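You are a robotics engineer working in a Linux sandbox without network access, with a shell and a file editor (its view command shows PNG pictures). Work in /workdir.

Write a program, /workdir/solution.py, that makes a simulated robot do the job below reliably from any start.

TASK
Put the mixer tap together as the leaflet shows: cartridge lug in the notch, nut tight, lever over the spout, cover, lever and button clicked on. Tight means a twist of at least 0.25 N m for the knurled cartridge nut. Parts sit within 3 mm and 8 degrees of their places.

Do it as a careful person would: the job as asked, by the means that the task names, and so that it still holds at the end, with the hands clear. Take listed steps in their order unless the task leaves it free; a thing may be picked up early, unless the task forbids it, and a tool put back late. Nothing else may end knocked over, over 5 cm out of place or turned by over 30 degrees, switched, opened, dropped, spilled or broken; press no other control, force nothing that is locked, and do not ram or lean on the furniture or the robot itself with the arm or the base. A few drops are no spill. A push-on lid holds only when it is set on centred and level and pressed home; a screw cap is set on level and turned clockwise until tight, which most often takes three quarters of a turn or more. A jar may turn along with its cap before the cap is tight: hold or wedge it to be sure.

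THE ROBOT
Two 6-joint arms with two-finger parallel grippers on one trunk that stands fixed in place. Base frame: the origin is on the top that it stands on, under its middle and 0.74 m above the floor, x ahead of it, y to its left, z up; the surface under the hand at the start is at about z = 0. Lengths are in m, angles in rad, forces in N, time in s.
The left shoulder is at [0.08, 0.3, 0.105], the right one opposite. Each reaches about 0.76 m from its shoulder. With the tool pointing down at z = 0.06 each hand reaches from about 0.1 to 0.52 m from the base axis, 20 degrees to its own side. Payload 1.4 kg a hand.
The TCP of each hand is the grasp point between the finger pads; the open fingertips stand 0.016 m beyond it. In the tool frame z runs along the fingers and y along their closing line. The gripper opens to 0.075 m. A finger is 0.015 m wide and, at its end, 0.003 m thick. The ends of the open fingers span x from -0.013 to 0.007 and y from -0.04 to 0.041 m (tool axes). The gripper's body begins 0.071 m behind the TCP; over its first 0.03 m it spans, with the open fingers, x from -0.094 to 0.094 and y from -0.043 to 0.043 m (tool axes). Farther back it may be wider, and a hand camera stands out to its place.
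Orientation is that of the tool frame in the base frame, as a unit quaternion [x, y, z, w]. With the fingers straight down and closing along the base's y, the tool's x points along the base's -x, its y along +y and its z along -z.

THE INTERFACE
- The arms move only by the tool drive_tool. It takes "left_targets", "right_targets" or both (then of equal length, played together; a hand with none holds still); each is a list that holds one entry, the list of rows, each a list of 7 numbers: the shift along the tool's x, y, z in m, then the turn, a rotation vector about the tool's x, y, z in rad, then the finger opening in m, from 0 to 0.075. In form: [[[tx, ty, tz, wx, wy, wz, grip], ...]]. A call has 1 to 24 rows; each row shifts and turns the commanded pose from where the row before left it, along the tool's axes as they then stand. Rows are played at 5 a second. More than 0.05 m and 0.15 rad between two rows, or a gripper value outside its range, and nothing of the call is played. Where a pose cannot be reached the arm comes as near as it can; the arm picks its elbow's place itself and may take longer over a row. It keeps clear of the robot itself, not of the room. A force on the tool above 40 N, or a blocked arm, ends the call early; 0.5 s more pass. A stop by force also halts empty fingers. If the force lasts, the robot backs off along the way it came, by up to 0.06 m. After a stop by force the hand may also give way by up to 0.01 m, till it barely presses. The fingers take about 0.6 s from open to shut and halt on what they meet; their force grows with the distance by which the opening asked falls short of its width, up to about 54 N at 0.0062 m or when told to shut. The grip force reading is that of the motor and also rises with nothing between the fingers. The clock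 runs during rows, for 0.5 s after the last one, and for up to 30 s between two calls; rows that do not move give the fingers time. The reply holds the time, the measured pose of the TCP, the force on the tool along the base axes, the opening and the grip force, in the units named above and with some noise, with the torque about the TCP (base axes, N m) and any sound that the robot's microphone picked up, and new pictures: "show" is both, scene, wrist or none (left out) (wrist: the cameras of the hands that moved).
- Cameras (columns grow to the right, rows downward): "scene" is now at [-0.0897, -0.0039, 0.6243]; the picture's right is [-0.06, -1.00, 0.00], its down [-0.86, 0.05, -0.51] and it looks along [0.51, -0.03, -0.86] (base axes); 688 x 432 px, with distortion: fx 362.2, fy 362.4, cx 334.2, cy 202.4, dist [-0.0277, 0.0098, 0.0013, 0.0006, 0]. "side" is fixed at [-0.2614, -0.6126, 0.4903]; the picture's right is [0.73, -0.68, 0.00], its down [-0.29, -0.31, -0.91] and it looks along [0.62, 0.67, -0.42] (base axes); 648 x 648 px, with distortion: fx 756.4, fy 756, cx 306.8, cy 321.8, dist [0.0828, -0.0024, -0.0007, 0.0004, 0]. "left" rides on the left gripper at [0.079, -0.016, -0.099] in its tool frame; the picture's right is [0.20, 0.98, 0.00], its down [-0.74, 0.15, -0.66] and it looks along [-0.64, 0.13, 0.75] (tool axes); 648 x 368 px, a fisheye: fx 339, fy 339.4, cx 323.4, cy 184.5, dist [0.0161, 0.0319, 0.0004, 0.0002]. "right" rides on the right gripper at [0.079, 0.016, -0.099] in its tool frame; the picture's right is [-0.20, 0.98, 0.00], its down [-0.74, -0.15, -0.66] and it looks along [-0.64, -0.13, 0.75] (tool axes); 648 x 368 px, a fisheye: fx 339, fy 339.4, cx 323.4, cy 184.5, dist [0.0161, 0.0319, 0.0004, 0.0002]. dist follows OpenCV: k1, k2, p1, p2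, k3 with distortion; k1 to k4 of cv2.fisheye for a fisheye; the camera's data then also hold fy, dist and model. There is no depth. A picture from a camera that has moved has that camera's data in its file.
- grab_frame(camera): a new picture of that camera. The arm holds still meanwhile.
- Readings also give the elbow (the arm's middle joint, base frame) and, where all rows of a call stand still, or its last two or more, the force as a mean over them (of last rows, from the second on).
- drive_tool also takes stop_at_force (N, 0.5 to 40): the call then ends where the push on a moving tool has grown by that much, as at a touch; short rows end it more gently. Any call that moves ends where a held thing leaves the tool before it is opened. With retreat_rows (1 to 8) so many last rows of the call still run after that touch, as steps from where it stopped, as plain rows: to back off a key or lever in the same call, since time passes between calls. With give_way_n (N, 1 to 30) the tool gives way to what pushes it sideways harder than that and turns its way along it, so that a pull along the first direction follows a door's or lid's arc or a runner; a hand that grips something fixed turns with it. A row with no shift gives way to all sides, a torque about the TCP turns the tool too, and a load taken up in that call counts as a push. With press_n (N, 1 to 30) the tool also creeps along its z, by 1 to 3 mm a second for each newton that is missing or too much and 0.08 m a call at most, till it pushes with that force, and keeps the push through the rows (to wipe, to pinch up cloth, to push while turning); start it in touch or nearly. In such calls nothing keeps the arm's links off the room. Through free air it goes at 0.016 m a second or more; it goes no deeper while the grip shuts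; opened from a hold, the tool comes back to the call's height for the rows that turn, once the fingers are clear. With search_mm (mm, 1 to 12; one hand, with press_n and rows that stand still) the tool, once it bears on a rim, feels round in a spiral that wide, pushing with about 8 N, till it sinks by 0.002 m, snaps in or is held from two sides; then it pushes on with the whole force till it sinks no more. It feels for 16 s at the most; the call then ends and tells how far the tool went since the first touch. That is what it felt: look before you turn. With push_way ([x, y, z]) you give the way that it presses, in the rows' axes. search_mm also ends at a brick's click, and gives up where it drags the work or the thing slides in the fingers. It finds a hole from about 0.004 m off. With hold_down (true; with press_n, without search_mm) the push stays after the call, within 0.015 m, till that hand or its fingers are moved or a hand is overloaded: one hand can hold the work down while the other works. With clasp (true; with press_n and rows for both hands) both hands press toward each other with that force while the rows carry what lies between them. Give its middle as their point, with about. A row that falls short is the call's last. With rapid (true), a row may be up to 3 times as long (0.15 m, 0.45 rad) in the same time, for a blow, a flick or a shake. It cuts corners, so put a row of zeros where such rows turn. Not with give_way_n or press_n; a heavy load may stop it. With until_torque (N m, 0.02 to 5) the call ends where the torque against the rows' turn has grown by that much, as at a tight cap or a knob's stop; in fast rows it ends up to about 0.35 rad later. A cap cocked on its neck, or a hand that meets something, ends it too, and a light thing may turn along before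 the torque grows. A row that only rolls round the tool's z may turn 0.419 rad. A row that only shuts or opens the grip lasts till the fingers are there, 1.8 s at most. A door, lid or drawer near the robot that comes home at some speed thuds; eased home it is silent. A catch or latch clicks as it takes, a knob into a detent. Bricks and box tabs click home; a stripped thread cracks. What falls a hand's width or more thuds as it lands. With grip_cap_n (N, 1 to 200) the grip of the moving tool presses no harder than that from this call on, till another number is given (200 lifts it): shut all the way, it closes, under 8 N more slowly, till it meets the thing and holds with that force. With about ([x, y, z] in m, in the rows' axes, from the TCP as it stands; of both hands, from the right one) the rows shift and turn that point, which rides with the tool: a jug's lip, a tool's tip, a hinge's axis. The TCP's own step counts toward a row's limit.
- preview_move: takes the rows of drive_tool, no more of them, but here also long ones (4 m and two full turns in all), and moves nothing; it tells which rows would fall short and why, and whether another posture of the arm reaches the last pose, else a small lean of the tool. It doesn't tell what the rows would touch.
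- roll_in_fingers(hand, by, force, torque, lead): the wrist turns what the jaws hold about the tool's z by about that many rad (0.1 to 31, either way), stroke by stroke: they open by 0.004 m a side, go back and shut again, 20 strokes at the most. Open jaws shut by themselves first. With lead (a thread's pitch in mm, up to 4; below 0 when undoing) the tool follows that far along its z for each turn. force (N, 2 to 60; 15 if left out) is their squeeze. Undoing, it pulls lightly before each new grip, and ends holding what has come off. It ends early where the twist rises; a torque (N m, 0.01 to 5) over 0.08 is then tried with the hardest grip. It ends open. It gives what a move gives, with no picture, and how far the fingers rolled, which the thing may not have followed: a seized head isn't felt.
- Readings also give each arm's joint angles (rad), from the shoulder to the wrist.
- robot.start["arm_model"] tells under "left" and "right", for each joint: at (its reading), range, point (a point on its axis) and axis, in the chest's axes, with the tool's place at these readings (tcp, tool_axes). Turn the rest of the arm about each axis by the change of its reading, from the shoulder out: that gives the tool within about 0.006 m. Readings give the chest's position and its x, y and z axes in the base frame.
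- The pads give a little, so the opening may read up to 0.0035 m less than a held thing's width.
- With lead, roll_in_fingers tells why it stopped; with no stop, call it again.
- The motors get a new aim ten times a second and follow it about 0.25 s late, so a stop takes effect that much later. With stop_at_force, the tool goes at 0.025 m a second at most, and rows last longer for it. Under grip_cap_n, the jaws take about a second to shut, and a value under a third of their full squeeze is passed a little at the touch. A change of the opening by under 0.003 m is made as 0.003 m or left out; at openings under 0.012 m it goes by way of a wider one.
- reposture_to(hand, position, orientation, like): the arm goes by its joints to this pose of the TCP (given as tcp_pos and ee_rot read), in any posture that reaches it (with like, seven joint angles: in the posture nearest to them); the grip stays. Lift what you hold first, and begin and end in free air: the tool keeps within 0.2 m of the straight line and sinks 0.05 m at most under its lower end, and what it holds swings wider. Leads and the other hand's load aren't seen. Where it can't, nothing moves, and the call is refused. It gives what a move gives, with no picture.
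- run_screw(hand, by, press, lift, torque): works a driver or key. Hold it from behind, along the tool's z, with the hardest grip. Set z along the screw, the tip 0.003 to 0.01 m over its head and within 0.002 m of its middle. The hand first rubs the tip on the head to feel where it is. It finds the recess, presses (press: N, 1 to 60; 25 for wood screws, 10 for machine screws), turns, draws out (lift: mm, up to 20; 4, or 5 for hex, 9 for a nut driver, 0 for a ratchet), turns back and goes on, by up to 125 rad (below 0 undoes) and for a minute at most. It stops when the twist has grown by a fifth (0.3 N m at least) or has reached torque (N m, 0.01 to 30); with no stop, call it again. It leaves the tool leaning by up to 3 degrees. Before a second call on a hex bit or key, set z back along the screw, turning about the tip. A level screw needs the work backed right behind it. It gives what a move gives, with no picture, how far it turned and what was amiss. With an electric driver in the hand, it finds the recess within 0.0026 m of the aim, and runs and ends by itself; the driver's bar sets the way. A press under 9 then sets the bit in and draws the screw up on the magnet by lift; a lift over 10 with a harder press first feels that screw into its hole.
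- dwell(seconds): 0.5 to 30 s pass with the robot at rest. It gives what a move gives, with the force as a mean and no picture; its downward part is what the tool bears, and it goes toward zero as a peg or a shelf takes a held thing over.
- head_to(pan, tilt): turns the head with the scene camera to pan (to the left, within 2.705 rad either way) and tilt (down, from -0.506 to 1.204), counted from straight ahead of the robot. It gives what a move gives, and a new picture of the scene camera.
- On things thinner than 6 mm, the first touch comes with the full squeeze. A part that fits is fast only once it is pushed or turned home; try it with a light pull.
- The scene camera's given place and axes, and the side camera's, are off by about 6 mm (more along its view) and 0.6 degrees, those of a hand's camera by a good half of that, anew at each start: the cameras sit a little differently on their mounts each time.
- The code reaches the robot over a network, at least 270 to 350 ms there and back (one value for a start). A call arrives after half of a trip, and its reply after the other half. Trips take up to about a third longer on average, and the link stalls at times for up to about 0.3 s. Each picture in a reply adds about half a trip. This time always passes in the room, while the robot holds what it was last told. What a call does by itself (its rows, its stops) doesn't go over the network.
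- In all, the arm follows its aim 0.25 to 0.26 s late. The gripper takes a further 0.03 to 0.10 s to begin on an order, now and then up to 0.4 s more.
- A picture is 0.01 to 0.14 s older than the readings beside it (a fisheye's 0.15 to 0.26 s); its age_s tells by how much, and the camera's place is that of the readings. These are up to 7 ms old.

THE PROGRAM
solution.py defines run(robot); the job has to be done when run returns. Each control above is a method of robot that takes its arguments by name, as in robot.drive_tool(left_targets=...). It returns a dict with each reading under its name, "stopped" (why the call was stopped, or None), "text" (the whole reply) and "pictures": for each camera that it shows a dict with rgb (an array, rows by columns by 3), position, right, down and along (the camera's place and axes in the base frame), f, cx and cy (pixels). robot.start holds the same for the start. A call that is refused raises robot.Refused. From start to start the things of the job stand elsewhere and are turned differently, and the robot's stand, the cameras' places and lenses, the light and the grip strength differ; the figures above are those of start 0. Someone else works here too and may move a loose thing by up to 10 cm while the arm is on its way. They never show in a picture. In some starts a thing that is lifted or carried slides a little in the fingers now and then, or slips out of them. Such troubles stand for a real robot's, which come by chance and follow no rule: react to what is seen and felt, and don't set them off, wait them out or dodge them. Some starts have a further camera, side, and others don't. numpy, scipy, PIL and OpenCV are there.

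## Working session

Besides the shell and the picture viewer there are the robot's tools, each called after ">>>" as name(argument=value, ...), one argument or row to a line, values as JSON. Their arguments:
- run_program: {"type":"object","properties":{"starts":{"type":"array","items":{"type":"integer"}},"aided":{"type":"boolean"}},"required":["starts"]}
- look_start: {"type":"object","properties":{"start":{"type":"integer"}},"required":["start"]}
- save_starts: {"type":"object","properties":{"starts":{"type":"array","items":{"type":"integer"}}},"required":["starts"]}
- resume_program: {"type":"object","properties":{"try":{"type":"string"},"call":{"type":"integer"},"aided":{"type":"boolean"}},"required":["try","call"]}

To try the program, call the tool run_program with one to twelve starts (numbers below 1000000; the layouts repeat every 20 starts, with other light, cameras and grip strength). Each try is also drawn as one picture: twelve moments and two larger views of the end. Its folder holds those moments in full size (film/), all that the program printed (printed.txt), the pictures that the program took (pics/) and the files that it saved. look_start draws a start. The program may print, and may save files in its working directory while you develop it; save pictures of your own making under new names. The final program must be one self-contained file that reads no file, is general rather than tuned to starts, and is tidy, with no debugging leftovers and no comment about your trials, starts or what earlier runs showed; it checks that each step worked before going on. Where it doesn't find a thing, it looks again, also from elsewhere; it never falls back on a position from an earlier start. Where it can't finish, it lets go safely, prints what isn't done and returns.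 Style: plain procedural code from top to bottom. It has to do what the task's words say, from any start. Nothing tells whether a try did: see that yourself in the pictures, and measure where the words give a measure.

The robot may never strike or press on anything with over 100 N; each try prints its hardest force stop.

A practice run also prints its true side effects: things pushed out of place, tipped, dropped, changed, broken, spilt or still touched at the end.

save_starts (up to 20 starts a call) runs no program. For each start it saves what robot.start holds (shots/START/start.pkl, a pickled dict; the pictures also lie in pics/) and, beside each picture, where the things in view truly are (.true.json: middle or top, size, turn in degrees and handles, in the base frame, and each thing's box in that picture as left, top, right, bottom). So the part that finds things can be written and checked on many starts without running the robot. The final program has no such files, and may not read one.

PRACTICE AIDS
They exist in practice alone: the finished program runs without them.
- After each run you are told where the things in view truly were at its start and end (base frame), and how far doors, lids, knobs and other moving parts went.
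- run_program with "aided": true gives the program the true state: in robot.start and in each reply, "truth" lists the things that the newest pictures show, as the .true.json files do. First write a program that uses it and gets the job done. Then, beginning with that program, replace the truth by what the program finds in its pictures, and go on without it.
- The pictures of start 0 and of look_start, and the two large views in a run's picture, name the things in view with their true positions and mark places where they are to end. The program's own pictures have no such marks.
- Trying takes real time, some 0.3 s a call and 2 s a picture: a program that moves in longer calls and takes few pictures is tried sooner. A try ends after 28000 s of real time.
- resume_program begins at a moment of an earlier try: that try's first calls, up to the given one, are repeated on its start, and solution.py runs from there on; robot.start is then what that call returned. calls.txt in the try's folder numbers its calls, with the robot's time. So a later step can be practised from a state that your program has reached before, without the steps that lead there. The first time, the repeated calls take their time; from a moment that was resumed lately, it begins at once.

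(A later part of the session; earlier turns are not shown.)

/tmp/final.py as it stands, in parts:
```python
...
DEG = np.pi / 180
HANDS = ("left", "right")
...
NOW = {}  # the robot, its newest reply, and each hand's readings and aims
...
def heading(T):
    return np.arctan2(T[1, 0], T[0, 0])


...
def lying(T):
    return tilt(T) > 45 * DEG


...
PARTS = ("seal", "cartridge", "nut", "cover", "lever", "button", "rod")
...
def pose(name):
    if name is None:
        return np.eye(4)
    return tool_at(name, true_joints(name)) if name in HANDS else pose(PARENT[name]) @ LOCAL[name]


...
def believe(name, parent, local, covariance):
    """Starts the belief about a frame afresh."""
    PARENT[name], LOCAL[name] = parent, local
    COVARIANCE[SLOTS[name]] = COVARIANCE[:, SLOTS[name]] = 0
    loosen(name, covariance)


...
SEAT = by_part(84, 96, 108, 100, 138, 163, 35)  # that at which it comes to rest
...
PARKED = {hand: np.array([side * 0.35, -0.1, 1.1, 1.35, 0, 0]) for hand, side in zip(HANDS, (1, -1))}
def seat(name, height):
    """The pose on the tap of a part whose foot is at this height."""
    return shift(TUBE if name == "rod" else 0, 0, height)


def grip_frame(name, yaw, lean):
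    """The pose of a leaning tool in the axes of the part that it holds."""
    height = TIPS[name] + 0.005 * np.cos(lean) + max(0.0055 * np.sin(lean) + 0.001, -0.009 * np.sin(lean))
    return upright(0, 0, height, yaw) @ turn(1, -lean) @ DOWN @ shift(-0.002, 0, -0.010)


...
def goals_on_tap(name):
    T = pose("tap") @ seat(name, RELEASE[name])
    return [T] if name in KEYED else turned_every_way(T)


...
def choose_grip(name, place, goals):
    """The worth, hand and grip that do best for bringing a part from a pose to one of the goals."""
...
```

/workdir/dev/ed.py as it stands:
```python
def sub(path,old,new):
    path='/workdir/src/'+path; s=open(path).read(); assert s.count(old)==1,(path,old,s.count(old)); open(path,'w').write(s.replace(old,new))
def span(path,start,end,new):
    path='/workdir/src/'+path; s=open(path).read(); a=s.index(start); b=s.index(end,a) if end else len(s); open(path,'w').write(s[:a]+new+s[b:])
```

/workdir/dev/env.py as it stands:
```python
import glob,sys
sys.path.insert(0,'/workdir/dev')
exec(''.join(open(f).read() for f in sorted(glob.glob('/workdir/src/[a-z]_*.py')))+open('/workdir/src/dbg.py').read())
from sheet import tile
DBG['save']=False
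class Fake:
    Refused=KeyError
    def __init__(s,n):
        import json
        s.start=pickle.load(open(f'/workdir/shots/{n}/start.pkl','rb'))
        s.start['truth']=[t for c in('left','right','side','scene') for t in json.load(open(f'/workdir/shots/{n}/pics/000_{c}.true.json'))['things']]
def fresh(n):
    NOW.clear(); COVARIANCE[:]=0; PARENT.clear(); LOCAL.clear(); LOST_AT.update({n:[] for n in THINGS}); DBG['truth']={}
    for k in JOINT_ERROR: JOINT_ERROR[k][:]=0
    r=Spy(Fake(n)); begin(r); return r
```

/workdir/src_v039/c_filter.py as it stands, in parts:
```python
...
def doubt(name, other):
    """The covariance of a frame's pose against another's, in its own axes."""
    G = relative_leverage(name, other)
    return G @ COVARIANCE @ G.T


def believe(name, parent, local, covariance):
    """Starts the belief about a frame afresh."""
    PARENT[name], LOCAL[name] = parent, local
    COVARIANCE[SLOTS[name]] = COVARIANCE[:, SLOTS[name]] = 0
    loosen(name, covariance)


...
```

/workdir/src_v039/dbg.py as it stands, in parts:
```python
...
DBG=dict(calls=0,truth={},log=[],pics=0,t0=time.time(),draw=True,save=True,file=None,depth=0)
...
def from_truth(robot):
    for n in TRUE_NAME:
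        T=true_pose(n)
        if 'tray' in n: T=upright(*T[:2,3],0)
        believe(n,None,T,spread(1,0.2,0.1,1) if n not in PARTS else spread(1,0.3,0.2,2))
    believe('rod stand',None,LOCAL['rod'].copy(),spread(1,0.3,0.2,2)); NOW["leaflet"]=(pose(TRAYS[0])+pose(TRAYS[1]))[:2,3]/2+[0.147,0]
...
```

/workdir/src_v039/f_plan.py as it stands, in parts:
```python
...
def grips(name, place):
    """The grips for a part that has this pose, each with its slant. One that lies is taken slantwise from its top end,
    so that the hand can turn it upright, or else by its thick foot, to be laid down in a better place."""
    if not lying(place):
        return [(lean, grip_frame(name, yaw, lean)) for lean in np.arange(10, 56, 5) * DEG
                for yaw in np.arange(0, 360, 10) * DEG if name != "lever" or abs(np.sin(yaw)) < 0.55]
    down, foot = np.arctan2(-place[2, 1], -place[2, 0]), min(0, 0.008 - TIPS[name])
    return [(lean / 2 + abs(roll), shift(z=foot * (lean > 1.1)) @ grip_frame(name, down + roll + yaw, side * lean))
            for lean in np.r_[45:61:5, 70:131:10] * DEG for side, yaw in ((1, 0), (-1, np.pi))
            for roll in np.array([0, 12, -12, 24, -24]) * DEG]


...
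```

```bash
cd /workdir && cat src/g_*.py
```

```text
# ---------------------------------------------------------------- looking about

def park(hand):
    if np.abs(true_joints(hand) - PARKED[hand]).max() > 0.1:
        travel(hand, PARKED[hand], 0 if held_by(hand) else 0.075)


def free_hand_near(spot):
    hand = HANDS[int(spot[1] < 0)]
    return other_hand(hand) if held_by(hand) else hand


def view(hand, spot, away=0.28, worth=None):
    """Takes a hand's camera to a viewpoint on a spot, by default one high up and unlike the last. Gives the picture."""
    def fresh(way, q):
        return way[2] + min(1.5, *(np.linalg.norm(q - before) for before in NOW[hand + " views"][-4:]))

    park(other_hand(hand))
    NOW[hand + " views"].append(viewing_joints(hand, spot, away, worth or fresh))
    travel(hand, NOW[hand + " views"][-1], 0.075, 0.035)
    return photograph(hand)


def find_trays_and_tap():
    """Looks with the scene camera; where that is not enough, with the arms out of the way and the head turned."""
    robot = NOW["robot"]
    look("scene")
    for pan in (0, 0.3, -0.3):
        if not any(map(missing, (*TRAYS, "tap"))):
            return
        for hand in HANDS:
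            park(hand)
        picture = robot.head_to(pan=pan, tilt=0.95)["pictures"]["scene"]
        place_scene_camera(picture)
        look("scene", picture=picture)
    if "leaflet" not in NOW:
        raise Trouble("the trays are not to be seen")


def calibrate():
    """Learns the errors of each arm from a few unlike views of its tray and of the tap."""
    find_trays_and_tap()
    for hand in HANDS:
        while len(NOW[hand + " views"]) < 4:
            name = "tap" if len(NOW[hand + " views"]) == 2 and not missing("tap") else hand + " tray"
            picture = view(hand, pose(name)[:3, 3])
            fit(picture, hand + " camera", [hand + " fingers"])
            look(hand, picture=picture)


def survey(needed):
    """Makes sure where everything is. What is missing is sought from new viewpoints: first where it was last seen,
    then all over the table, and at last with the farther hand."""
    find_trays_and_tap()
    middle = np.array([NOW["leaflet"][0] - 0.17, NOW["leaflet"][1]])
    for attempt in range(9):
        lost = [name for name in ("tap", *PARTS) if PARENT[name] is None and missing(name)]
        if not lost:
            return
        spot = middle + [0, (0.25, -0.25, 0)[attempt % 3]]
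        if attempt < 3 and LOST_AT[lost[0]]:
            spot = LOST_AT[lost[0]][-1][:2]
        elif attempt < 3 and lost[0] in PARTS:
            spot = middle + [0, 0.25 if lost[0] in PARTS[:3] else -0.25]
        hand = free_hand_near(spot if attempt < 6 else -spot)
        look(hand, picture=view(hand, (*spot, 0.02)))
    for name in ("tap", needed):
        if missing(name):
            raise Trouble(f"the {name} is not to be found")


def find_lug():
    """Looks at the cartridge from one side after another, the inner one first, till its black lug shows against the
    white. If it never does, it is on the side that stayed out of sight."""
    angles, spot = np.arange(0, 360, 5) * DEG, put(pose("cartridge"), np.array([0, 0, 0.02]))
    outward = np.c_[-np.cos(angles), -np.sin(angles), 0 * angles]
    points, chance = outward * 0.0176 + [0, 0, 0.019], 1.2 - np.sign(spot[1]) * outward @ pose("cartridge")[1, :3]

    def new_side(way, q):
        return 3 * np.average((outward @ (way @ pose("cartridge")[:3, :3])).clip(0), weights=chance) - abs(way[2] - 0.7)

    for attempt in range(5):
        hand = free_hand_near(spot + [0, 0.12 * (-1) ** (attempt // 2), 0])
        picture = view(hand, spot, 0.2, new_side)
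        look(hand, "cartridge", picture)
        seen = relative("cartridge", hand + " camera")
        way = inv(seen)[:3, 3] - points
        facing = np.sum(outward * way, 1) > 0.3 * np.linalg.norm(way, axis=1)
        facing &= unhidden(hand + " camera", "cartridge", put(pose("cartridge"), points))
        light = colours(picture, project(picture, put(seen, points))[None], 0.7)[0].mean(1)
        dark = facing & (light < 0.4 * np.median(light[facing]) if facing.any() else False)
        if dark.sum() >= 3:
            chance, vagueness = dark, 6
            break
        chance, vagueness = np.where(facing & ~dark, 0.001, chance), 15
    if chance.max() < 0.1:
        raise Trouble("the cartridge's lug is not to be seen")
    turned = turn(2, np.angle(chance @ np.exp(1j * angles)))
    believe("cartridge", PARENT["cartridge"], LOCAL["cartridge"] @ turned, spread(5, 0.5, 0.5, vagueness))
    look(hand, "cartridge", picture)


# ---------------------------------------------------------------- handling a part

def rise(hand, height=0.045):
    glide(hand, shift(z=height) @ pose(hand), 0.012)


def reach_for(name, hand, grip):
    """Brings the open fingers round a part from above."""
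    def tool(height):
        return shift(z=height) @ pose(name) @ grip

    needed = PARENT[name] or name
    park(other_hand(hand))
    travel(hand, joints_near(hand, tool(0.045)), open_for(name, 0.026))
    look(hand, needed)
    if missing(name) or ease_to_take(hand, name, tool(0), surroundings(hand, skip=(name,), alone=True)) < -0.3:
        raise Trouble(f"there is no room to grip the {name}")
    glide(hand, tool(0.002))
    look(hand, needed)
    settle(hand, tool(0), 1.0 * MM, 8)
    if np.abs(settle(hand, tool(0), 2.5 * MM, 4)).max() > 3.5 * MM:
        raise Trouble(f"the fingers do not get round the {name}")


def fetch(name):
    """Picks a part up with a grip that leads to the tap, or else to a stopover. One that lies has to be stood up first."""
    NOW["taken lying"] = lying(pose(name))
    if name == "cartridge" and not NOW["taken lying"]:
        find_lug()
    for goals in (standing_places, lying_stopovers) if NOW["taken lying"] else (goals_on_tap, stopovers, standing_places):
        _, hand, grip = choose_grip(name, pose(name), goals(name))
        if hand:
            break
    else:
        lose(name)
        raise Trouble(f"the {name} is out of reach")
    loosen(name, spread(0, 0, 0, 4))
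    reach_for(name, hand, grip)
    set_grip(hand, 0, grip_cap_n=float(SQUEEZE[name]))
    if not -0.005 < NOW[hand + " opening"] - WIDTH[name] < (0.016 if NOW["taken lying"] else 0.003):
        lose(name)
        raise Trouble(f"the fingers missed the {name}")
    rehang(name, hand)
    NOW["clicked"], NOW["taken with"] = None, pose(hand)
    LOCAL[name] = shift(y=-put(LOCAL[name], np.array([0, 0, TIPS[name] + 0.005]))[1]) @ LOCAL[name]
    loosen(name, spread(0.7, 0.4, 1.2, 1.5))
    rise(hand)
    look(hand)


def move_to(name, goal, within, rounds):
    """Creeps until a held part has this pose. Gives how far aside it then is."""
    return np.linalg.norm(settle(PARENT[name], goal, within, rounds, LOCAL[name])[:2])


def tool_for(name, goal):
    return goal @ inv(LOCAL[name])


def let_go(name, hand):
    set_grip(hand, max(WIDTH[name], NOW[hand + " opening"]) + 0.01)
    rise(hand)


def set_down(name):
    """Puts a held part on a tray, at a stopover if it can, or else back where it was taken."""
    hand = PARENT[name]
    for goals in (stopovers, standing_places, lying_stopovers):
        comfort, goal = best_goal(hand, name, inv(LOCAL[name]), goals(name), surroundings(hand, alone=True))
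        if comfort > -0.25:
            break
    else:
        goal = NOW["taken with"] @ LOCAL[name]
    park(other_hand(hand))
    travel(hand, joints_near(hand, tool_for(name, shift(z=0.045) @ goal)))
    look(hand)
    move_to(name, shift(z=0.04) @ goal, 1.0 * MM, 5)
    glide(hand, tool_for(name, shift(z=0.005) @ goal))
    move_to(name, goal, 1.0 * MM, 6)
    suppose(name, goal, 2)
    let_go(name, hand)
    look(hand, name)


# ---------------------------------------------------------------- fitting a part to the tap

#                  seal, cartridge, nut, cover, lever, button, rod
NARROWS = by_part([], [], [120], [131], [], [], [])  # heights short of a further narrow rim
TOUCH = by_part(108.5, 102.5, 107.5, 101, 138, 163, 58)  # the height down to which a part goes without a push
CLICKING = ("cover", "lever", "button")
NUT_PITCH, NUT_TRAVEL = 1.5 * MM, 4.5 * MM
PECKS = np.array([(0, 0), (1.5, 0), (-1.5, 0), (0, 1.3), (0, -1.3), (3, 0), (-3, 0), (1.8, 1.5), (-1.8, -1.5), (1.8, -1.5),
                  (-1.8, 1.5)]) * MM  # along and across the line of sight


def over_seat(name, height):
    """The pose of a held part over its place, with its foot at this height. A round one keeps its yaw."""
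    T = shift(*NOW["aside"]) @ pose("tap") @ seat(name, height)
    return T if name in KEYED else T @ turn(2, heading(pose(name)) - heading(T))


def height_on_tap(name):
    return relative(name, "tap")[2, 3]


def look_across(name):
    """Lets the free hand look at a held part from the side, since the holder's own camera judges its distance poorly."""
    def side_on(way, q):
        eye = (tool_at(hand, q) @ LOCAL[hand + " camera"])[:3, 3]
        return abs(way @ pose(PARENT[name])[:3, 1]) + unhidden(hand + " camera", name, points, eye).mean()

    hand = other_hand(PARENT[name])
    points = put(pose("tap") @ seat(name, RIM[name]), np.outer([0.002, 0.01, 0.02], [0, 0, 1]))
    with suppress(Trouble):
        travel(hand, viewing_joints(hand, points[1], 0.2, side_on), 0.075, 0.035)
    look(hand)
    park(hand)


def line_up(name, height):
    """Brings a held part exactly over its place."""
    NOW["aside"] = 0, 0
    glide(PARENT[name], tool_for(name, over_seat(name, height + 0.005)), 0.005)
    move_to(name, over_seat(name, height), 1.0 * MM, 4)
    look(PARENT[name], "tap")
    if name == "rod":
        look_across(name)
    move_to(name, over_seat(name, height), 0.5 * MM, 10)
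    if move_to(name, over_seat(name, height), 1.0 * MM, 6) > 1.2 * MM:
        raise Trouble(f"the {name} does not line up")


def creep_down(name):
    """Gives whether a held part goes down without catching on a rim."""
    top = height_on_tap(name)
    for height in np.linspace(top, TOUCH[name], int(abs(top - TOUCH[name]) / 0.0025) + 2)[1:]:
        for rounds in (3, 2):
            move_to(name, over_seat(name, height), 0.6 * MM, rounds)
            if height_on_tap(name) < height + 0.003:
                break
        else:
            return False
    return True


def lower(name):
    """Lowers a held part. Where it catches, it is lifted, looked at again and tried a little to one side after another.

    If none of that helps, what is believed about the part and the tap is given up.
    """
    hand = PARENT[name]
    if creep_down(name):
        return
    above = height_on_tap(name) + 0.004
    move_to(name, over_seat(name, above), 0.6 * MM, 5)
    look(hand, "tap")
    look_across(name)
    x, y = (pose(name) - pose(hand + " camera"))[:2, 3]
    for peck in PECKS:
        NOW["aside"] = turn(2, np.arctan2(y, x))[:2, :2] @ peck
        move_to(name, over_seat(name, above), 0.5 * MM, 8)
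        if creep_down(name):
            return
    if name != "rod":
        rise(hand)
        set_down(name)
        lose(name)
    lose("tap")
    raise Trouble(f"the {name} catches on the way in")


def push_home(name, forces, twists=(0, 0)):
    """Pushes a held part down ever harder, turning it by these degrees, till it clicks. Then it eases off, lest the
    arm spring forward when the fingers open."""
    hand, goal = PARENT[name], over_seat(name, height_on_tap(name))
    tools = [tool_for(name, goal @ turn(2, angle * DEG)) for angle in twists]
    try:
        for force in forces:
            bear(hand, tools, goal[:3, 3], force)
            if NOW.get("clicked") == name:
                break
    finally:
        bear(hand, tools[-1:], goal[:3, 3], force / 2, hold=0)
        bear(hand, tools[-1:], goal[:3, 3], 0)


def sits_right(name, height):
    miss = np.abs(twist(inv(seat(name, height)) @ relative(name, "tap")))
    return miss[:3].max() < 0.0025 and tilt(LOCAL[name]) < 6 * DEG and (name not in KEYED or miss[5] < 7 * DEG)


def confirm(name, hand, height):
    """Sees that a part which has been let go sits at its place, from further viewpoints if need be."""
    for attempt in range(4):
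        picture = view(hand, put(pose(name), np.array([0, 0, TIPS[name]])), 0.22) if attempt else photograph(hand)
        found = look(hand, picture=picture)
        if missing("tap"):
            survey(name)
        elif share(found.get(name, [])) > FOUND:
            if not sits_right(name, height):
                raise Trouble(f"the {name} does not sit right")
            return
    lose(name)
    raise Trouble(f"the {name} is not on the tap")


def fit_part(name):
    """Brings a part from wherever it is to its place on the tap."""
    survey(name)
    if PARENT[name] == "tap" and sits_right(name, SEAT[name]) and (name not in CLICKING or NOW.get("clicked") == name):
        return confirm(name, free_hand_near(pose("tap")[:3, 3]), SEAT[name])
    if PARENT[name] not in HANDS:
        fetch(name)
    hand = PARENT[name]
    comfort, goal = best_goal(hand, name, inv(LOCAL[name]), goals_on_tap(name), surroundings(hand, alone=True))
    if comfort < -0.25 or NOW["taken lying"]:
        set_down(name)
        raise Trouble(f"no grip on the {name} leads to the tap")
    park(other_hand(hand))
    travel(hand, joints_near(hand, tool_for(name, shift(z=RIM[name] + 0.02 - RELEASE[name]) @ goal)))
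    look(hand, "tap")
    for height in (RIM[name] + 0.004, *NARROWS[name]):
        line_up(name, height)
    lower(name)
    if name == "rod":
        look_across(name)
        if np.linalg.norm((relative(name, "tap") - seat(name, 0))[:2, 3]) > 0.005:
            raise Trouble("the rod is beside its tube")
    if name == "cartridge":
        push_home(name, (8,), (0, 3, 5, 2, -2, -3, 0))
        if height_on_tap(name) > SEAT[name] + 0.005:
            push_home(name, (8,), (0, 3, 6, 9, 12, 6, 0, -3, -6, -9, -4, 0))
        push_home(name, (18, 22), (0, 3, 5, 2, -2, -3, 0))
    if name in CLICKING:
        push_home(name, range(10, 41, 5))
        if NOW.get("clicked") != name:
            raise Trouble(f"the {name} does not click")
    believe(name, "tap", seat(name, SEAT[name]), spread(1, 3, 1.5, 4))
    let_go(name, hand)
    confirm(name, hand, SEAT[name])


def twist_on_tap(hand):
    """The torque about the tap's axis that holds the hand back from turning clockwise."""
    reply, arm = NOW["reply"], pose(hand)[:3, 3] - pose("tap")[:3, 3]
    return reply[hand + "_ft_torque"][2] + np.cross(arm, reply[hand + "_wrist_force"])[2]


def nut_seat():
    """The pose of the nut on the tap, as far down as it has been screwed."""
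    return seat("nut", SEAT["nut"] - min(NUT_PITCH * NOW["nut turned"] / (2 * np.pi), NUT_TRAVEL))


def nut_tool(yaw, lean):
    return shift(*(pose("tap") @ nut_seat())[:3, 3]) @ grip_frame("nut", yaw, lean)


def longest_stroke():
    """The hand, the lean and the first and last yaw of the longest stroke that an arm can make round the nut."""
    yaws, best = np.arange(150, -151, -5) * DEG, (0, None)
    for hand in HANDS:
        around = surroundings(hand, skip=("nut", "cartridge"), alone=True)
        for lean in np.arange(15, 46, 5) * DEG:
            start = 0
            for i, yaw in enumerate(yaws):
                if ease(hand, nut_tool(yaw, lean), -0.004, 0.066, around) < 0.05:
                    start = i + 1
                elif yaws[start] - yaw - 2 * lean + 2 > best[0]:
                    best = yaws[start] - yaw - 2 * lean + 2, (hand, lean, yaws[start], yaw)
    if best[1] is None or best[1][2] - best[1][3] < 0.5:
        raise Trouble("no arm has room to turn the nut")
    return best[1]


def screw_nut():
    """Runs the nut down in strokes of the whole arm about the tap's axis, the last of it in short steps till it is tight."""
    def hand_yaw():
        return heading(pose(hand) @ inv(grip_frame("nut", 0, lean)))

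    def sweep(to):
        return [nut_tool(yaw, lean) for yaw in np.linspace(hand_yaw(), to, int(abs(hand_yaw() - to) / 0.13) + 2)]

    def regrip(yaw):
        play(hand, [rest(hand)], 0.066)
        if NOW.pop(hand + " stopped", False):
            restate_aim(hand)
        follow(hand, [joints_for(hand, T) for T in sweep(yaw)[1:]])
        look(hand, "tap")
        settle(hand, nut_tool(yaw, lean), 1.5 * MM, 5)
        set_grip(hand, 0, grip_cap_n=200)
        if abs(NOW[hand + " opening"] - WIDTH["nut"]) > 0.004:
            raise Trouble("the fingers missed the nut")
        return hand_yaw()

    survey("nut")
    NOW.setdefault("nut turned", 0.0)
    hand, lean, first, last = longest_stroke()
    around = surroundings(hand, skip=("nut",), alone=True)
    tool = max((nut_tool(yaw, lean) for yaw in np.linspace(first, last, 9)), key=lambda T: ease_to_take(hand, "nut", T, around))
    reach_for("nut", hand, inv(pose("nut")) @ tool)
    axis, free_run = pose("tap")[:3, 3], 2 * np.pi * (NUT_TRAVEL / NUT_PITCH - 0.25)
    running, tight = True, False
    while not tight:
        if NOW["nut turned"] > 2 * free_run:
            raise Trouble("the nut does not get tight")
        believe("nut", "tap", nut_seat(), spread(0.5, 1.5, 0.5, 1))
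        yaw = start = regrip(first)
        if running and NOW["nut turned"] < free_run - 0.3:
            try:
                bear(hand, sweep(max(last, yaw - free_run + NOW["nut turned"])), axis, 1.5, hold=0, until_torque=0.6)
            except Trouble:
                running = False
        else:
            twists = []
            while yaw > last + 0.1 and not tight:
                growth = twists[-1] - min(np.median(twists[:5]), 0.2) if twists else 0.1
                tight, step = growth > 0.45, (7 if growth < 0.1 else 1.5) * DEG
                if not tight:
                    bear(hand, [nut_tool(yaw, lean), nut_tool(yaw - step, lean)], axis, 1.5, hold=0)
                    yaw -= step
                    twists.append(twist_on_tap(hand))
        NOW["nut turned"] += start - hand_yaw()
    play(hand, [rest(hand)])
    play(hand, [rest(hand)] * 2, 0.066)
    believe("nut", "tap", seat("nut", SEAT["nut"] - NUT_TRAVEL), spread(1, 3, 1.5, 4))
    loosen("tap", spread(0.5, 0, 0, 1))
    rise(hand)
    confirm("nut", hand, SEAT["nut"] - NUT_TRAVEL)


# ---------------------------------------------------------------- the job

def back_off(hand):
    """Takes a hand up from whatever it is at."""
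    room = clearance(hand, true_joints(hand), NOW[hand + " opening"], surroundings(hand), load_of(hand))
    if room.min() < 0.03 and pose(hand)[2, 3] < 0.2:
        play(hand, [rest(hand)] * 2)
        if not held_by(hand):
            set_grip(hand, NOW[hand + " opening"] + 0.014)
        rise(hand)


def persist(step, *arguments):
    """Tries a step till it works out, each time from where things then are."""
    failures = Trouble, NOW["robot"].Refused
    for _ in range(12):
        try:
            return step(*arguments)
        except failures as trouble:
            last = trouble
        for hand in HANDS:
            with suppress(*failures):
                back_off(hand)
    raise Trouble(last)


def clear_hands():
    for hand in HANDS:
        if held_by(hand):
            set_down(held_by(hand))
        park(hand)


def run(robot):
    begin(robot)
    to_do = list(PARTS)
    try:
        persist(calibrate)
        for name in PARTS:
            persist(fit_part, name)
            if name == "nut":
                persist(screw_nut)
            to_do.remove(name)
    except Trouble as trouble:
        print(f"Not done: {', '.join(to_do)}, since {trouble}.")
    try:
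        persist(clear_hands)
    except Trouble as trouble:
        print(f"The hands are not clear, since {trouble}.")
```

```bash
cd /workdir && cat dev/ed.py && cat dev/plan2.py && cat dev/plan3.py && grep -n "doubt" src/*.py && awk 'length > 120 {print FILENAME": "FNR": "length}' src/[a-z]_*.py
```

```text
def sub(path,old,new):
    path='/workdir/src/'+path; s=open(path).read(); assert s.count(old)==1,(path,old,s.count(old)); open(path,'w').write(s.replace(old,new))
def span(path,start,end,new):
    path='/workdir/src/'+path; s=open(path).read(); a=s.index(start); b=s.index(end,a) if end else len(s); open(path,'w').write(s[:a]+new+s[b:])
exec(open("/workdir/dev/env.py").read()); DBG['mute']=1
R=np.random.default_rng(int(sys.argv[1]))
for it in range(int(sys.argv[2])):
    r=fresh(200); from_truth(r); t=time.time()
    d=np.array([R.choice([0,0.05,0.1]),R.choice([-0.1,-0.05,0,0.05,0.1])]); wide=it%2
    for n in (*TRAYS,*PARTS,'rod stand'): LOCAL[n]=shift(*d)@LOCAL[n]
    NOW['leaflet']=NOW['leaflet']+d
    c=np.array([0.27,-0.02])+d+R.uniform(-1,1,2)*([0.1,0.05] if wide else [0.045,0.04]); c[0]=min(c[0],NOW['leaflet'][0]-0.08); yaw=R.uniform(-np.pi,np.pi)
    LOCAL['tap']=upright(*c,0,yaw)@shift(-0.0243)
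    line=f'{d} tap {c.round(3)} {yaw/DEG:.0f}: '; bad=False
    for h in HANDS: NOW[h+' joints']=PARKED[h].copy()
    for name in PARTS:
        w,hand,grip=choose_grip(name,pose(name),goals_on_tap(name))
        if hand is None:
            S=stopovers(name); w2,hand,grip=choose_grip(name,pose(name),S); line+=f'[stop {name} {len(S)} {w2:.2f}] '
            if hand is None: bad=True; line+='NONE '
            else:
                c_,goal=best_goal(hand,name,grip,S,surroundings(hand,skip=(name,),alone=True))
                believe(name,None,goal,0); w,hand,grip=choose_grip(name,pose(name),goals_on_tap(name))
        if w<1.0: line+=f'{name} {w:.2f} '
        believe(name,'tap',seat(name,SEAT[name]),0)
        if name=='nut':
            NOW['nut turned']=0
            try: o=longest_stroke(); line+=f'stroke {(o[2]-o[3])/DEG:.0f} '
            except Trouble: bad=True; line+='NO STROKE '
    print('BAD' if bad else 'ok ',line,flush=True)
exec(open("/workdir/dev/env.py").read()); DBG['mute']=1
def setup(d,c,yaw,upto):
    r=fresh(200); from_truth(r); d=np.array(d)
    for n in (*TRAYS,*PARTS,'rod stand'): LOCAL[n]=shift(*d)@LOCAL[n]
    NOW['leaflet']=NOW['leaflet']+d; LOCAL['tap']=upright(*c,0,yaw*DEG)@shift(-0.0243)
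    for h in HANDS: NOW[h+' joints']=PARKED[h].copy()
    for n in PARTS[:PARTS.index(upto)]: believe(n,'tap',seat(n,SEAT[n]),0)
def table(name):
    for hand in HANDS:
        around=surroundings(hand,skip=(name,),alone=True); line=hand+': '
        for lean in np.arange(10,76,5)*DEG:
            take=max(ease_to_take(hand,name,pose(name)@grip_frame(name,y,lean),around) for y in np.arange(0,360,10)*DEG)
            g=grip_frame(name,0,lean); p,goal=best_goal(hand,name,g,goals_on_tap(name),around)
            q=joints_for(hand,goal@g); c=clearance(hand,q,open_for(name,0.01),around,floor=-0.005) if not np.isnan(q[0]) else np.zeros(1)
            line+=f'{lean/DEG:.0f}: {take:.1f}/{p:.1f} r{joint_room(q):.2f} c{c.min()*1000:.0f}/{c.argmin()} | '
        print(line)
if __name__=='__main__':
    setup((0.1,0.05),(0.42,0.07),-83,'rod'); table('rod')
    setup((0,0.1),(0.27,0.08),21,'seal'); table('seal')
    for d in ((0.1,0.05),(0.1,0),(0.05,0.05),(0,0.05)):
      for off in ((0.04,0.04),(0,0.04),(0.04,0)):
        c=np.array([0.27,-0.02])+d+off; line=f'{d} {off}: '
        for yaw in range(-180,180,30):
            setup(d,c,yaw,'rod'); line+=f"{choose_grip('rod',pose('rod'),goals_on_tap('rod'))[0]:.1f} "
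        print(line,flush=True)
src/c_filter.py:61:def doubt(name, other):
src/b_shapes.py: 28: 121
src/b_shapes.py: 50: 121
src/b_shapes.py: 51: 123
src/b_shapes.py: 56: 133
src/b_shapes.py: 79: 124
src/b_shapes.py: 84: 121
src/b_shapes.py: 88: 128
src/c_filter.py: 157: 127
src/c_filter.py: 165: 121
src/d_vision.py: 119: 123
src/d_vision.py: 121: 128
src/d_vision.py: 166: 125
src/d_vision.py: 176: 122
src/d_vision.py: 215: 127
src/d_vision.py: 227: 126
src/d_vision.py: 242: 121
src/d_vision.py: 271: 124
src/e_motion.py: 73: 128
src/e_motion.py: 113: 124
src/e_motion.py: 165: 126
src/e_motion.py: 238: 125
src/f_plan.py: 117: 124
src/g_steps.py: 128: 123
src/g_steps.py: 132: 122
src/g_steps.py: 194: 123
src/g_steps.py: 209: 121
src/g_steps.py: 378: 125
src/g_steps.py: 401: 128
```

```bash
cd /workdir && cat src/dbg.py && cat dev/env.py && df -h /workdir | tail -1
```

```text
# ================================================================ DEV ONLY
import pickle, time, os, functools, traceback
np.set_printoptions(precision=2, suppress=True, linewidth=220)
TRUE_NAME={'tap':'tap body','seal':'seal plate','cartridge':'tap cartridge','rod':'waste rod','nut':'knurled cartridge nut','cover':'dome cover','lever':'tap lever','button':'lever button','left tray':'green cartridge tray','right tray':'green lever tray'}
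DBG=dict(calls=0,truth={},log=[],pics=0,t0=time.time(),draw=True,save=True,file=None,depth=0)
def say(*a,loud=False):
    if DBG.get("mute"): return
    s=' '.join(map(str,a))
    if DBG['file']: DBG['file'].write(f"c{DBG['calls']} "+'  '*DBG['depth']+s+'\n'); DBG['file'].flush()
    if loud or DBG.get('loud'): print(f"c{DBG['calls']}",s)
def true_pose(name,truth=None):
    t=(truth or DBG['truth'])[TRUE_NAME[name]]; yaw=np.radians(t['yaw']-90); c=np.array(t['centre']); c[2]=t['foot_top_z'][0]
    return upright(*c,yaw)@shift({'tap':-0.0243,'lever':-0.0325,'cartridge':0.0015}.get(name,0))
class Spy:
    def __init__(s,robot): s.r=robot; s.start=robot.start; s.Refused=robot.Refused; s.note(robot.start)
    def note(s,r):
        DBG['fresh']=[t['name'] for t in r.get('truth') or []]
        for t in r.get('truth') or []: DBG['truth'][t['name']]=t
    def __getattr__(s,n):
        def f(**k):
            try: r=getattr(s.r,n)(**k)
            except s.Refused as e: say('REFUSED',n,str(e)[:200],loud=True); raise
            DBG['calls']+=1; s.note(r)
            extra=[l for l in r['text'].split('\n') if l.strip() and not l.startswith(('left_','right_','chest','head','time_s')) and 'joints allow' not in l]
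            if extra and n not in('grab_frame','head_to'): say('!',n,' | '.join(extra)[:260],loud=not('snap' in extra[0] or 'torque grew' in extra[0]))
            DBG['log'].append(dict(n=n,call=DBG['calls'],k=k,r={a:b for a,b in r.items() if a!='pictures'},aim={h:NOW.get(h+' aim') for h in HANDS}))
            return r
        return f
def state():
    import copy
    return copy.deepcopy(dict(NOW={k:v for k,v in NOW.items() if k not in('robot','reply')},COVARIANCE=COVARIANCE,PARENT=PARENT,LOCAL=LOCAL,JOINT_ERROR=JOINT_ERROR,BREAKAWAY=BREAKAWAY,LOST_AT=LOST_AT,calls=DBG['calls'],truth=DBG['truth'],fresh=DBG.get('fresh'),reply={k:v for k,v in NOW['reply'].items() if k!='pictures'}))
def checkpoint(tag):
    if not DBG['save']: return
    pickle.dump(state(),open(f'cp_{DBG["calls"]}.pkl','wb')); pickle.dump(DBG['log'],open('log.pkl','wb'))
    say(f"== {tag}: sim {NOW['reply']['time_s']:.0f}s real {time.time()-DBG['t0']:.0f}s cpu {time.process_time():.0f}s pics {DBG['pics']}",loud=tag=='end')
def restore(s,robot=None):
    import copy
    s=pickle.load(open(s,'rb')) if isinstance(s,str) else copy.deepcopy(s)
    NOW.clear(); NOW.update(s['NOW']); NOW['robot']=robot; NOW['reply']=s['reply']; COVARIANCE[:]=s['COVARIANCE']
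    for k in ('PARENT','LOCAL','JOINT_ERROR','BREAKAWAY'): globals()[k].clear(); globals()[k].update(s.get(k,{}))
    LOST_AT.update({n:[] for n in THINGS}); LOST_AT.update(s.get('LOST_AT',{n:[np.r_[v,0.01]] for n,v in s.get('LAST_SEEN',{}).items()}))
    for h in HANDS: NOW.setdefault(h+' barred',[])
    NOW.setdefault('taken lying',False); NOW.setdefault('aside',(0,0))
    DBG['calls']=s['calls']; DBG['truth']=s['truth']; DBG['fresh']=s.get('fresh') or []
    for h in HANDS: SHAPES[h+' fingers']=finger_shape(NOW[h+' opening'])
def drawing(picture,camera,names,scale=1.5):
    im=cv2.resize(picture['rgb'][:,:,::-1],None,fx=scale,fy=scale,interpolation=cv2.INTER_CUBIC)
    for n in names:
        if missing(n): continue
        seen=relative(n,camera+' camera'); rows=visible_edges(picture,camera+' camera',n,seen)
        for u in project(picture,put(seen,rows[:,:3])): cv2.circle(im,tuple((((u+0.5)*scale-0.5)*16).astype(int).tolist()),14,(255,0,255),-1,cv2.LINE_AA,4)
    return im[::-1,::-1].copy() if camera in HANDS else im
def mmdeg(d): return np.r_[d[:3]/MM,d[3:]/DEG]
def sds(C): return mmdeg(np.sqrt(np.abs(np.diag(C))))
def err(name):
    if name not in TRUE_NAME or TRUE_NAME[name] not in DBG.get('fresh',()) or missing(name): return ''
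    T=true_pose(name); P=pose(name)
    return f" e{((P-T)[:3,3]/MM).round(1)}"+(f" y{wrap(heading(P)-heading(T))/DEG:.0f}" if name in(*KEYED,'tap') else '')+f" t{tilt(P)/DEG:.0f}/{DBG['truth'][TRUE_NAME[name]]['tilt']}"
def where(name): return 'missing' if missing(name) else f"{pose(name)[:3,3].round(3).tolist()} yaw {heading(pose(name))/DEG:.0f} tilt {tilt(pose(name))/DEG:.0f}"
def from_truth(robot):
    for n in TRUE_NAME:
        T=true_pose(n)
        if 'tray' in n: T=upright(*T[:2,3],0)
        believe(n,None,T,spread(1,0.2,0.1,1) if n not in PARTS else spread(1,0.3,0.2,2))
    believe('rod stand',None,LOCAL['rod'].copy(),spread(1,0.3,0.2,2)); NOW["leaflet"]=(pose(TRAYS[0])+pose(TRAYS[1]))[:2,3]/2+[0.147,0]
def rel(name):
    d=mmdeg(twist(relative(name,'tap'))); h=PARENT[name] if PARENT[name] in HANDS else 'left'; r=NOW['reply']
    return f"rel {d[:3].round(1)} tilt {tilt(relative(name,'tap'))/DEG:.1f} yaw {heading(relative(name,'tap'))/DEG:.1f} F {r.get(h+'_wrist_force')} w {r.get(h+'_gripper_width')}"
def around(name):
    def deco(g):
        f=globals()[name]; globals()[name]=lambda *a,**k: g(f,*a,**k)
    return deco
@around('look')
def _(f,camera,needed=None,picture=None):
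    picture=picture or photograph(camera); k=DBG['pics']; DBG['pics']+=1; before=state(); out={}; t=time.process_time()
    if DBG['save']:
        os.makedirs('dbg',exist_ok=True)
        pickle.dump(dict(state=before,camera=camera,needed=needed,picture={a:b for a,b in picture.items() if isinstance(a,str)}),open(f'dbg/{k:03d}.pkl','wb'))
    try: out=f(camera,needed,picture); return out
    finally:
        if DBG['save']: cv2.imwrite(f'dbg/{k:03d}.jpg',drawing(picture,camera,THINGS))
        say(f'pic {k} {camera} {time.process_time()-t:.1f}s:','|'.join(f'{n[:7]} {share(s):.2f}/{len(s)}{err(n) if n in(needed,DBG.get("part")) else ""}' for n,s in out.items()))
@around('search')
def _(f,picture,camera,name):
    f(picture,camera,name)
    if not missing(name): say('found',name,where(name),err(name),loud=bool(LOST_AT[name]))
@around('lose')
def _(f,name): say('LOSE',name,where(name),'pic',DBG['pics']-1,loud=True); f(name)
@around('track')
def _(f,picture,camera,name):
    before=LOCAL[name]; out=f(picture,camera,name); d=mmdeg(twist(LOCAL[name]@inv(before))); d[:3]=(LOCAL[name]-before)[:3,3]/MM
    if np.abs(d[:3]).max()>2 or np.abs(d[3:]).max()>3 or share(out.get(name,[]))<FOUND: say('SLID',name,d.round(1),f'{share(out.get(name,[])):.2f} pic',DBG['pics']-1,loud=True)
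    if TRUE_NAME[name] in DBG.get('fresh',()):
        t=DBG['truth'][TRUE_NAME[name]]; e=(pose(name)-true_pose(name))[:3,3]/MM
        if np.abs(e).max()>3 or abs(t['tilt']-tilt(pose(name))/DEG)>3.5: say('BADFIT',name,err(name),'pic',DBG['pics']-1,loud=True)
    return out
def _step(n):
    @around(n)
    def _(f,*a,**k):
        if n in('fit_part','screw_nut','calibrate','clear_hands'): DBG['part']=a[0] if a else 'nut'; checkpoint(n+str(a))
        say(n,*[x for x in a if isinstance(x,(str,float,int))]); DBG['depth']+=1
        try: out=f(*a,**k)
        except Trouble as e:
            if DBG['depth']==1: say('TROUBLE',n,*a[:1],e,loud=True)
            raise
        finally: DBG['depth']-=1
        if n in('line_up','lower','push_home','confirm','look_across'): say('->',rel(a[0]))
        if n=='creep_down' and not out: say('CAUGHT',a[0],(np.array(NOW['aside'])/MM).round(1),rel(a[0])[:24],loud=True)
        if n=='find_lug': say('->',where('cartridge'))
        if n=='screw_nut': say('nut turns',round(NOW['nut turned']/2/np.pi,2),'twist',DBG.get('twist'),loud=True)
        return out
for n in('fit_part','screw_nut','calibrate','clear_hands','fetch','find_lug','set_down','line_up','lower','push_home','confirm','back_off','look_across','creep_down'): _step(n)
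@around('reach_for')
def _(f,name,hand,grip):
    T=pose(name)@grip; say('grip',name,hand,f'lean {np.arccos(-T[2,2])/DEG:.0f} yaw {np.arctan2(-T[1,0],-T[0,0])/DEG:.0f}'); f(name,hand,grip)
@around('longest_stroke')
def _(f): o=f(); say('stroke',o[0],np.array(o[1:])/DEG); return o
@around('bear')
def _(f,hand,tools,spot,force,**k):
    try: return f(hand,tools,spot,force,**k)
    finally:
        if held_by(hand): say('bear',force,len(tools),rel(held_by(hand)))
        else: DBG['twist']=round(twist_on_tap(hand),2); say('turn',len(tools),f"{NOW['nut turned']/2/np.pi:.2f}",f'yaw {heading(pose(hand)@DOWN)/DEG:.1f} twist',DBG['twist'])
@around('run')
def _(f,robot):
    DBG['file']=open('log.txt','w')
    try: (globals().get('main') or f)(Spy(robot))
    finally: checkpoint('end')
import glob,sys
sys.path.insert(0,'/workdir/dev')
exec(''.join(open(f).read() for f in sorted(glob.glob('/workdir/src/[a-z]_*.py')))+open('/workdir/src/dbg.py').read())
from sheet import tile
DBG['save']=False
class Fake:
    Refused=KeyError
    def __init__(s,n):
        import json
        s.start=pickle.load(open(f'/workdir/shots/{n}/start.pkl','rb'))
        s.start['truth']=[t for c in('left','right','side','scene') for t in json.load(open(f'/workdir/shots/{n}/pics/000_{c}.true.json'))['things']]
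def fresh(n):
    NOW.clear(); COVARIANCE[:]=0; PARENT.clear(); LOCAL.clear(); LOST_AT.update({n:[] for n in THINGS}); DBG['truth']={}
    for k in JOINT_ERROR: JOINT_ERROR[k][:]=0
    r=Spy(Fake(n)); begin(r); return r
/dev/vda        252G   16G   66G  20% /
```

```bash
cd /workdir/dev && cat > plan4.py <<'EOF'
exec(open("/workdir/dev/env.py").read()); DBG['mute']=1
old=grips
def wide(name,place):
    if name=='rod' and not lying(place):
        return [(lean, grip_frame(name, yaw, lean)) for lean in np.arange(10, 71, 5) * DEG for yaw in np.arange(0, 360, 10) * DEG]
    return old(name,place)
for n in range(200,220):
    r=fresh(n); from_truth(r)
    for h in HANDS: NOW[h+' joints']=PARKED[h].copy()
    for p in PARTS[:-1]: believe(p,'tap',seat(p,SEAT[p]),0)
    line=f'{n} tap {pose("tap")[:2,3].round(2)} {heading(pose("tap"))/DEG:.0f} rod {pose("rod")[:2,3].round(2)}: '
    for g in (old,wide):
        grips=g; w,hand,grip=choose_grip('rod',pose('rod'),goals_on_tap('rod'))
        line+=f'{w:.2f} {hand} {np.arccos(-grip[2,2])/DEG:.0f} | '
    print(line,flush=True)
EOF
time python3 plan4.py
```

```text
200 tap [0.26 0.01] -118 rod [ 0.36 -0.3 ]: 2.49 right 25 | 2.49 right 25 | 
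201 tap [0.26 0.01] -161 rod [ 0.36 -0.3 ]: 2.27 right 25 | 2.27 right 25 | 
202 tap [0.31 0.  ] -164 rod [ 0.41 -0.3 ]: 2.24 right 25 | 2.24 right 25 | 
203 tap [ 0.25 -0.03] 15 rod [ 0.36 -0.3 ]: 2.49 right 25 | 2.49 right 25 | 
204 tap [ 0.41 -0.04] 171 rod [ 0.46 -0.3 ]: 1.91 right 30 | 1.91 right 30 | 
205 tap [ 0.36 -0.01] -31 rod [ 0.46 -0.3 ]: 2.26 right 35 | 2.26 right 35 | 
206 tap [0.24 0.01] 66 rod [ 0.36 -0.26]: 2.55 right 20 | 2.55 right 20 | 
207 tap [ 0.41 -0.15] 90 rod [ 0.46 -0.4 ]: 2.27 right 35 | 2.27 right 35 | 
208 tap [0.27 0.04] 172 rod [ 0.36 -0.26]: 1.77 right 25 | 1.77 right 25 | 
209 tap [ 0.25 -0.05] 113 rod [ 0.36 -0.3 ]: 2.32 right 35 | 2.32 right 35 | 
210 tap [ 0.37 -0.04] 14 rod [ 0.46 -0.3 ]: 2.49 right 25 | 2.49 right 25 | 
211 tap [0.28 0.  ] -140 rod [ 0.36 -0.3 ]: 2.49 right 25 | 2.49 right 25 | 
212 tap [ 0.28 -0.04] 76 rod [ 0.36 -0.3 ]: 2.49 right 25 | 2.49 right 25 | 
213 tap [0.39 0.01] -180 rod [ 0.46 -0.3 ]: 1.69 right 30 | 1.69 right 30 | 
214 tap [ 0.28 -0.04] 155 rod [ 0.36 -0.3 ]: 1.92 right 25 | 1.92 right 25 | 
215 tap [ 0.32 -0.03] -169 rod [ 0.36 -0.3 ]: 2.27 right 25 | 2.27 right 25 | 
216 tap [ 0.28 -0.14] -170 rod [ 0.36 -0.4 ]: 2.53 right 20 | 2.53 right 20 | 
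217 tap [ 0.34 -0.04] 173 rod [ 0.41 -0.36]: 2.10 right 30 | 2.10 right 30 | 
218 tap [ 0.26 -0.01] -150 rod [ 0.36 -0.3 ]: 2.49 right 25 | 2.49 right 25 | 
219 tap [ 0.35 -0.  ] -74 rod [ 0.46 -0.3 ]: 1.76 right 25 | 1.76 right 25 | 
real	0m14.969s
user	0m15.088s
sys	0m0.052s
```

```bash
cd /workdir/dev && cat > e10.py <<'EOF'
from ed import *
span('c_filter.py','def doubt(','def believe(','')
sub('g_steps.py','failures = Trouble, NOW["robot"].Refused','failures = Trouble, NOW["robot"].Refused, np.linalg.LinAlgError')
sub('f_plan.py','for lean in np.arange(10, 56, 5) * DEG\n','for lean in np.arange(10, 71 if name == "rod" else 56, 5) * DEG\n')
EOF
python3 e10.py; cd ..; awk 'length > 120 {print FILENAME":"FNR":"$0}' src/[a-z]_*.py
```

```text
src/b_shapes.py:28:    return np.vstack([bar((x0 + cut, s * y, z), (x1 - cut, s * y, z), (0, s, 0), facing, tint, spacing) for s in (-1, 1)]
src/b_shapes.py:50:        outer = [(x, s * (opening / MM / 2 + y), z) for x, y, z in ((6.6, 2.2, 14), (7, 6.8, -12.9), (7.3, 21.7, -49.7))]
src/b_shapes.py:51:        inner = [(x, s * (opening / MM / 2 + y), z) for x, y, z in ((-4.8, -0.5, 13), (-16.6, -0.5, 0), (-55.4, 2.1, -43))]
src/b_shapes.py:56:                  for far, thick, z in ((-6, 3.5, 15.5), (-19, 6, 0), (-31, 8, -13), (-64, 24, -50), (-94, 26, -56), (-94, 26, -75))]
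src/b_shapes.py:79:         oblong(-4.3, 4.3, 4.3, 42, 1, 1), bar((-20.3, -2, 9.4), (-20.3, 2, 9.4)), bar((-17.6, -2, 23.7), (-17.6, 2, 23.7))]
src/b_shapes.py:84:    "nut": shape([ring(25, 24, -1), ring(12.7, 24.4), ring(25.2, 0.5, 1)], [(0, 25.3, 2, 21)], [(0, 12.7, 25, 0, 24.2)]),
src/b_shapes.py:88:        [ring(20.9, 0.8, 1), ring(21, 22.2, arc=(35, 325)), ring(18, 25), ring(2.9, 31), bar((84.4, -7, 22.4), (84.4, 7, 22.4))]
src/c_filter.py:151:        believe(hand + " shoulder", None, SHOULDER[hand] @ shift(z=-0.0055) @ turn(1, -1.16 * DEG), spread(1.2, 1.2, 0.2, 0.2))
src/c_filter.py:159:        believe(hand + " camera", hand, inv(read_pose(hand, q)) @ camera_frame(pictures[hand]), spread(2.5, 6, 0.3, 0.3))
src/d_vision.py:119:        step = np.linalg.solve(information + stiffness, J.T @ (weight * np.sum(near * offsets, 1) / total) - stiffness @ d)
src/d_vision.py:121:    return np.log1p(total / 0.15).sum() - 0.7 * d @ stiffness @ d, d, information, np.maximum(total / (total + 0.15), burnt / 2)
src/d_vision.py:166:    return {name: credit(name, rows, each) for name, (_, rows), each in zip(names, views, found)}, (G, prior, d, information)
src/d_vision.py:176:    return found * min(1, (share(blade) + 0.1) / (share(found) + 1e-9)) if name == "lever" and len(blade) >= 10 else found
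src/d_vision.py:215:    sides = np.round(np.c_[wrap(np.arctan2(toward[:, 1], toward[:, 0]) - places[:, 3]), np.arcsin(toward[:, 2] / away)] / 0.35)
src/d_vision.py:227:            scores[batch] = np.mean(edge_strength(picture, pixels, normals, rows[:, 10:], width) * inside(picture, pixels), 1)
src/d_vision.py:242:    """The ranges of x and y in which a thing is sought: a tray on its side of the robot, the rest before the leaflet."""
src/d_vision.py:271:        scores = place_scores(picture, camera, name, rest, places, count, float(np.clip(np.round(0.7 * size * step), 2, 7)))
src/e_motion.py:73:    return np.array([(moving[:, 2] - radius - rim).min() - floor, gap(balls[5:], around[1]), gap(balls[15:], balls[:6]) - 0.018,
src/e_motion.py:113:BREAKAWAY = {hand: np.array([[1.05, 2.1, 1.8, 1.8, 1.55, 1.4], [0.9, 1.9, 1.45, 1.25, 1.55, 1.45]]) * DEG for hand in HANDS}
src/e_motion.py:165:        take_reply(NOW["robot"].reposture_to(hand=hand, position=T[:3, 3].tolist(), like=NOW["reply"][hand + "_joint angles"],
src/e_motion.py:238:    BREAKAWAY[hand][entry] = np.clip(BREAKAWAY[hand][entry] + np.clip(0.5 * short, -0.3 * DEG, 0.12 * DEG), DRAG, 3.2 * DRAG)
src/f_plan.py:117:    places = [spot @ turn(2, yaw * DEG) for spot in free_spots(name) for yaw in range(0, 360, 30 if name in KEYED else 360)]
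src/g_steps.py:128:    """Picks a part up with a grip that leads to the tap, or else to a stopover. One that lies has to be stood up first."""
src/g_steps.py:132:    for goals in (standing_places, lying_stopovers) if NOW["taken lying"] else (goals_on_tap, stopovers, standing_places):
src/g_steps.py:194:PECKS = np.array([(0, 0), (1.5, 0), (-1.5, 0), (0, 1.3), (0, -1.3), (3, 0), (-3, 0), (1.8, 1.5), (-1.8, -1.5), (1.8, -1.5),
src/g_steps.py:209:    """Lets the free hand look at a held part from the side, since the holder's own camera judges its distance poorly."""
src/g_steps.py:378:    """Runs the nut down in strokes of the whole arm about the tap's axis, the last of it in short steps till it is tight."""
src/g_steps.py:401:    tool = max((nut_tool(yaw, lean) for yaw in np.linspace(first, last, 9)), key=lambda T: ease_to_take(hand, "nut", T, around))
```

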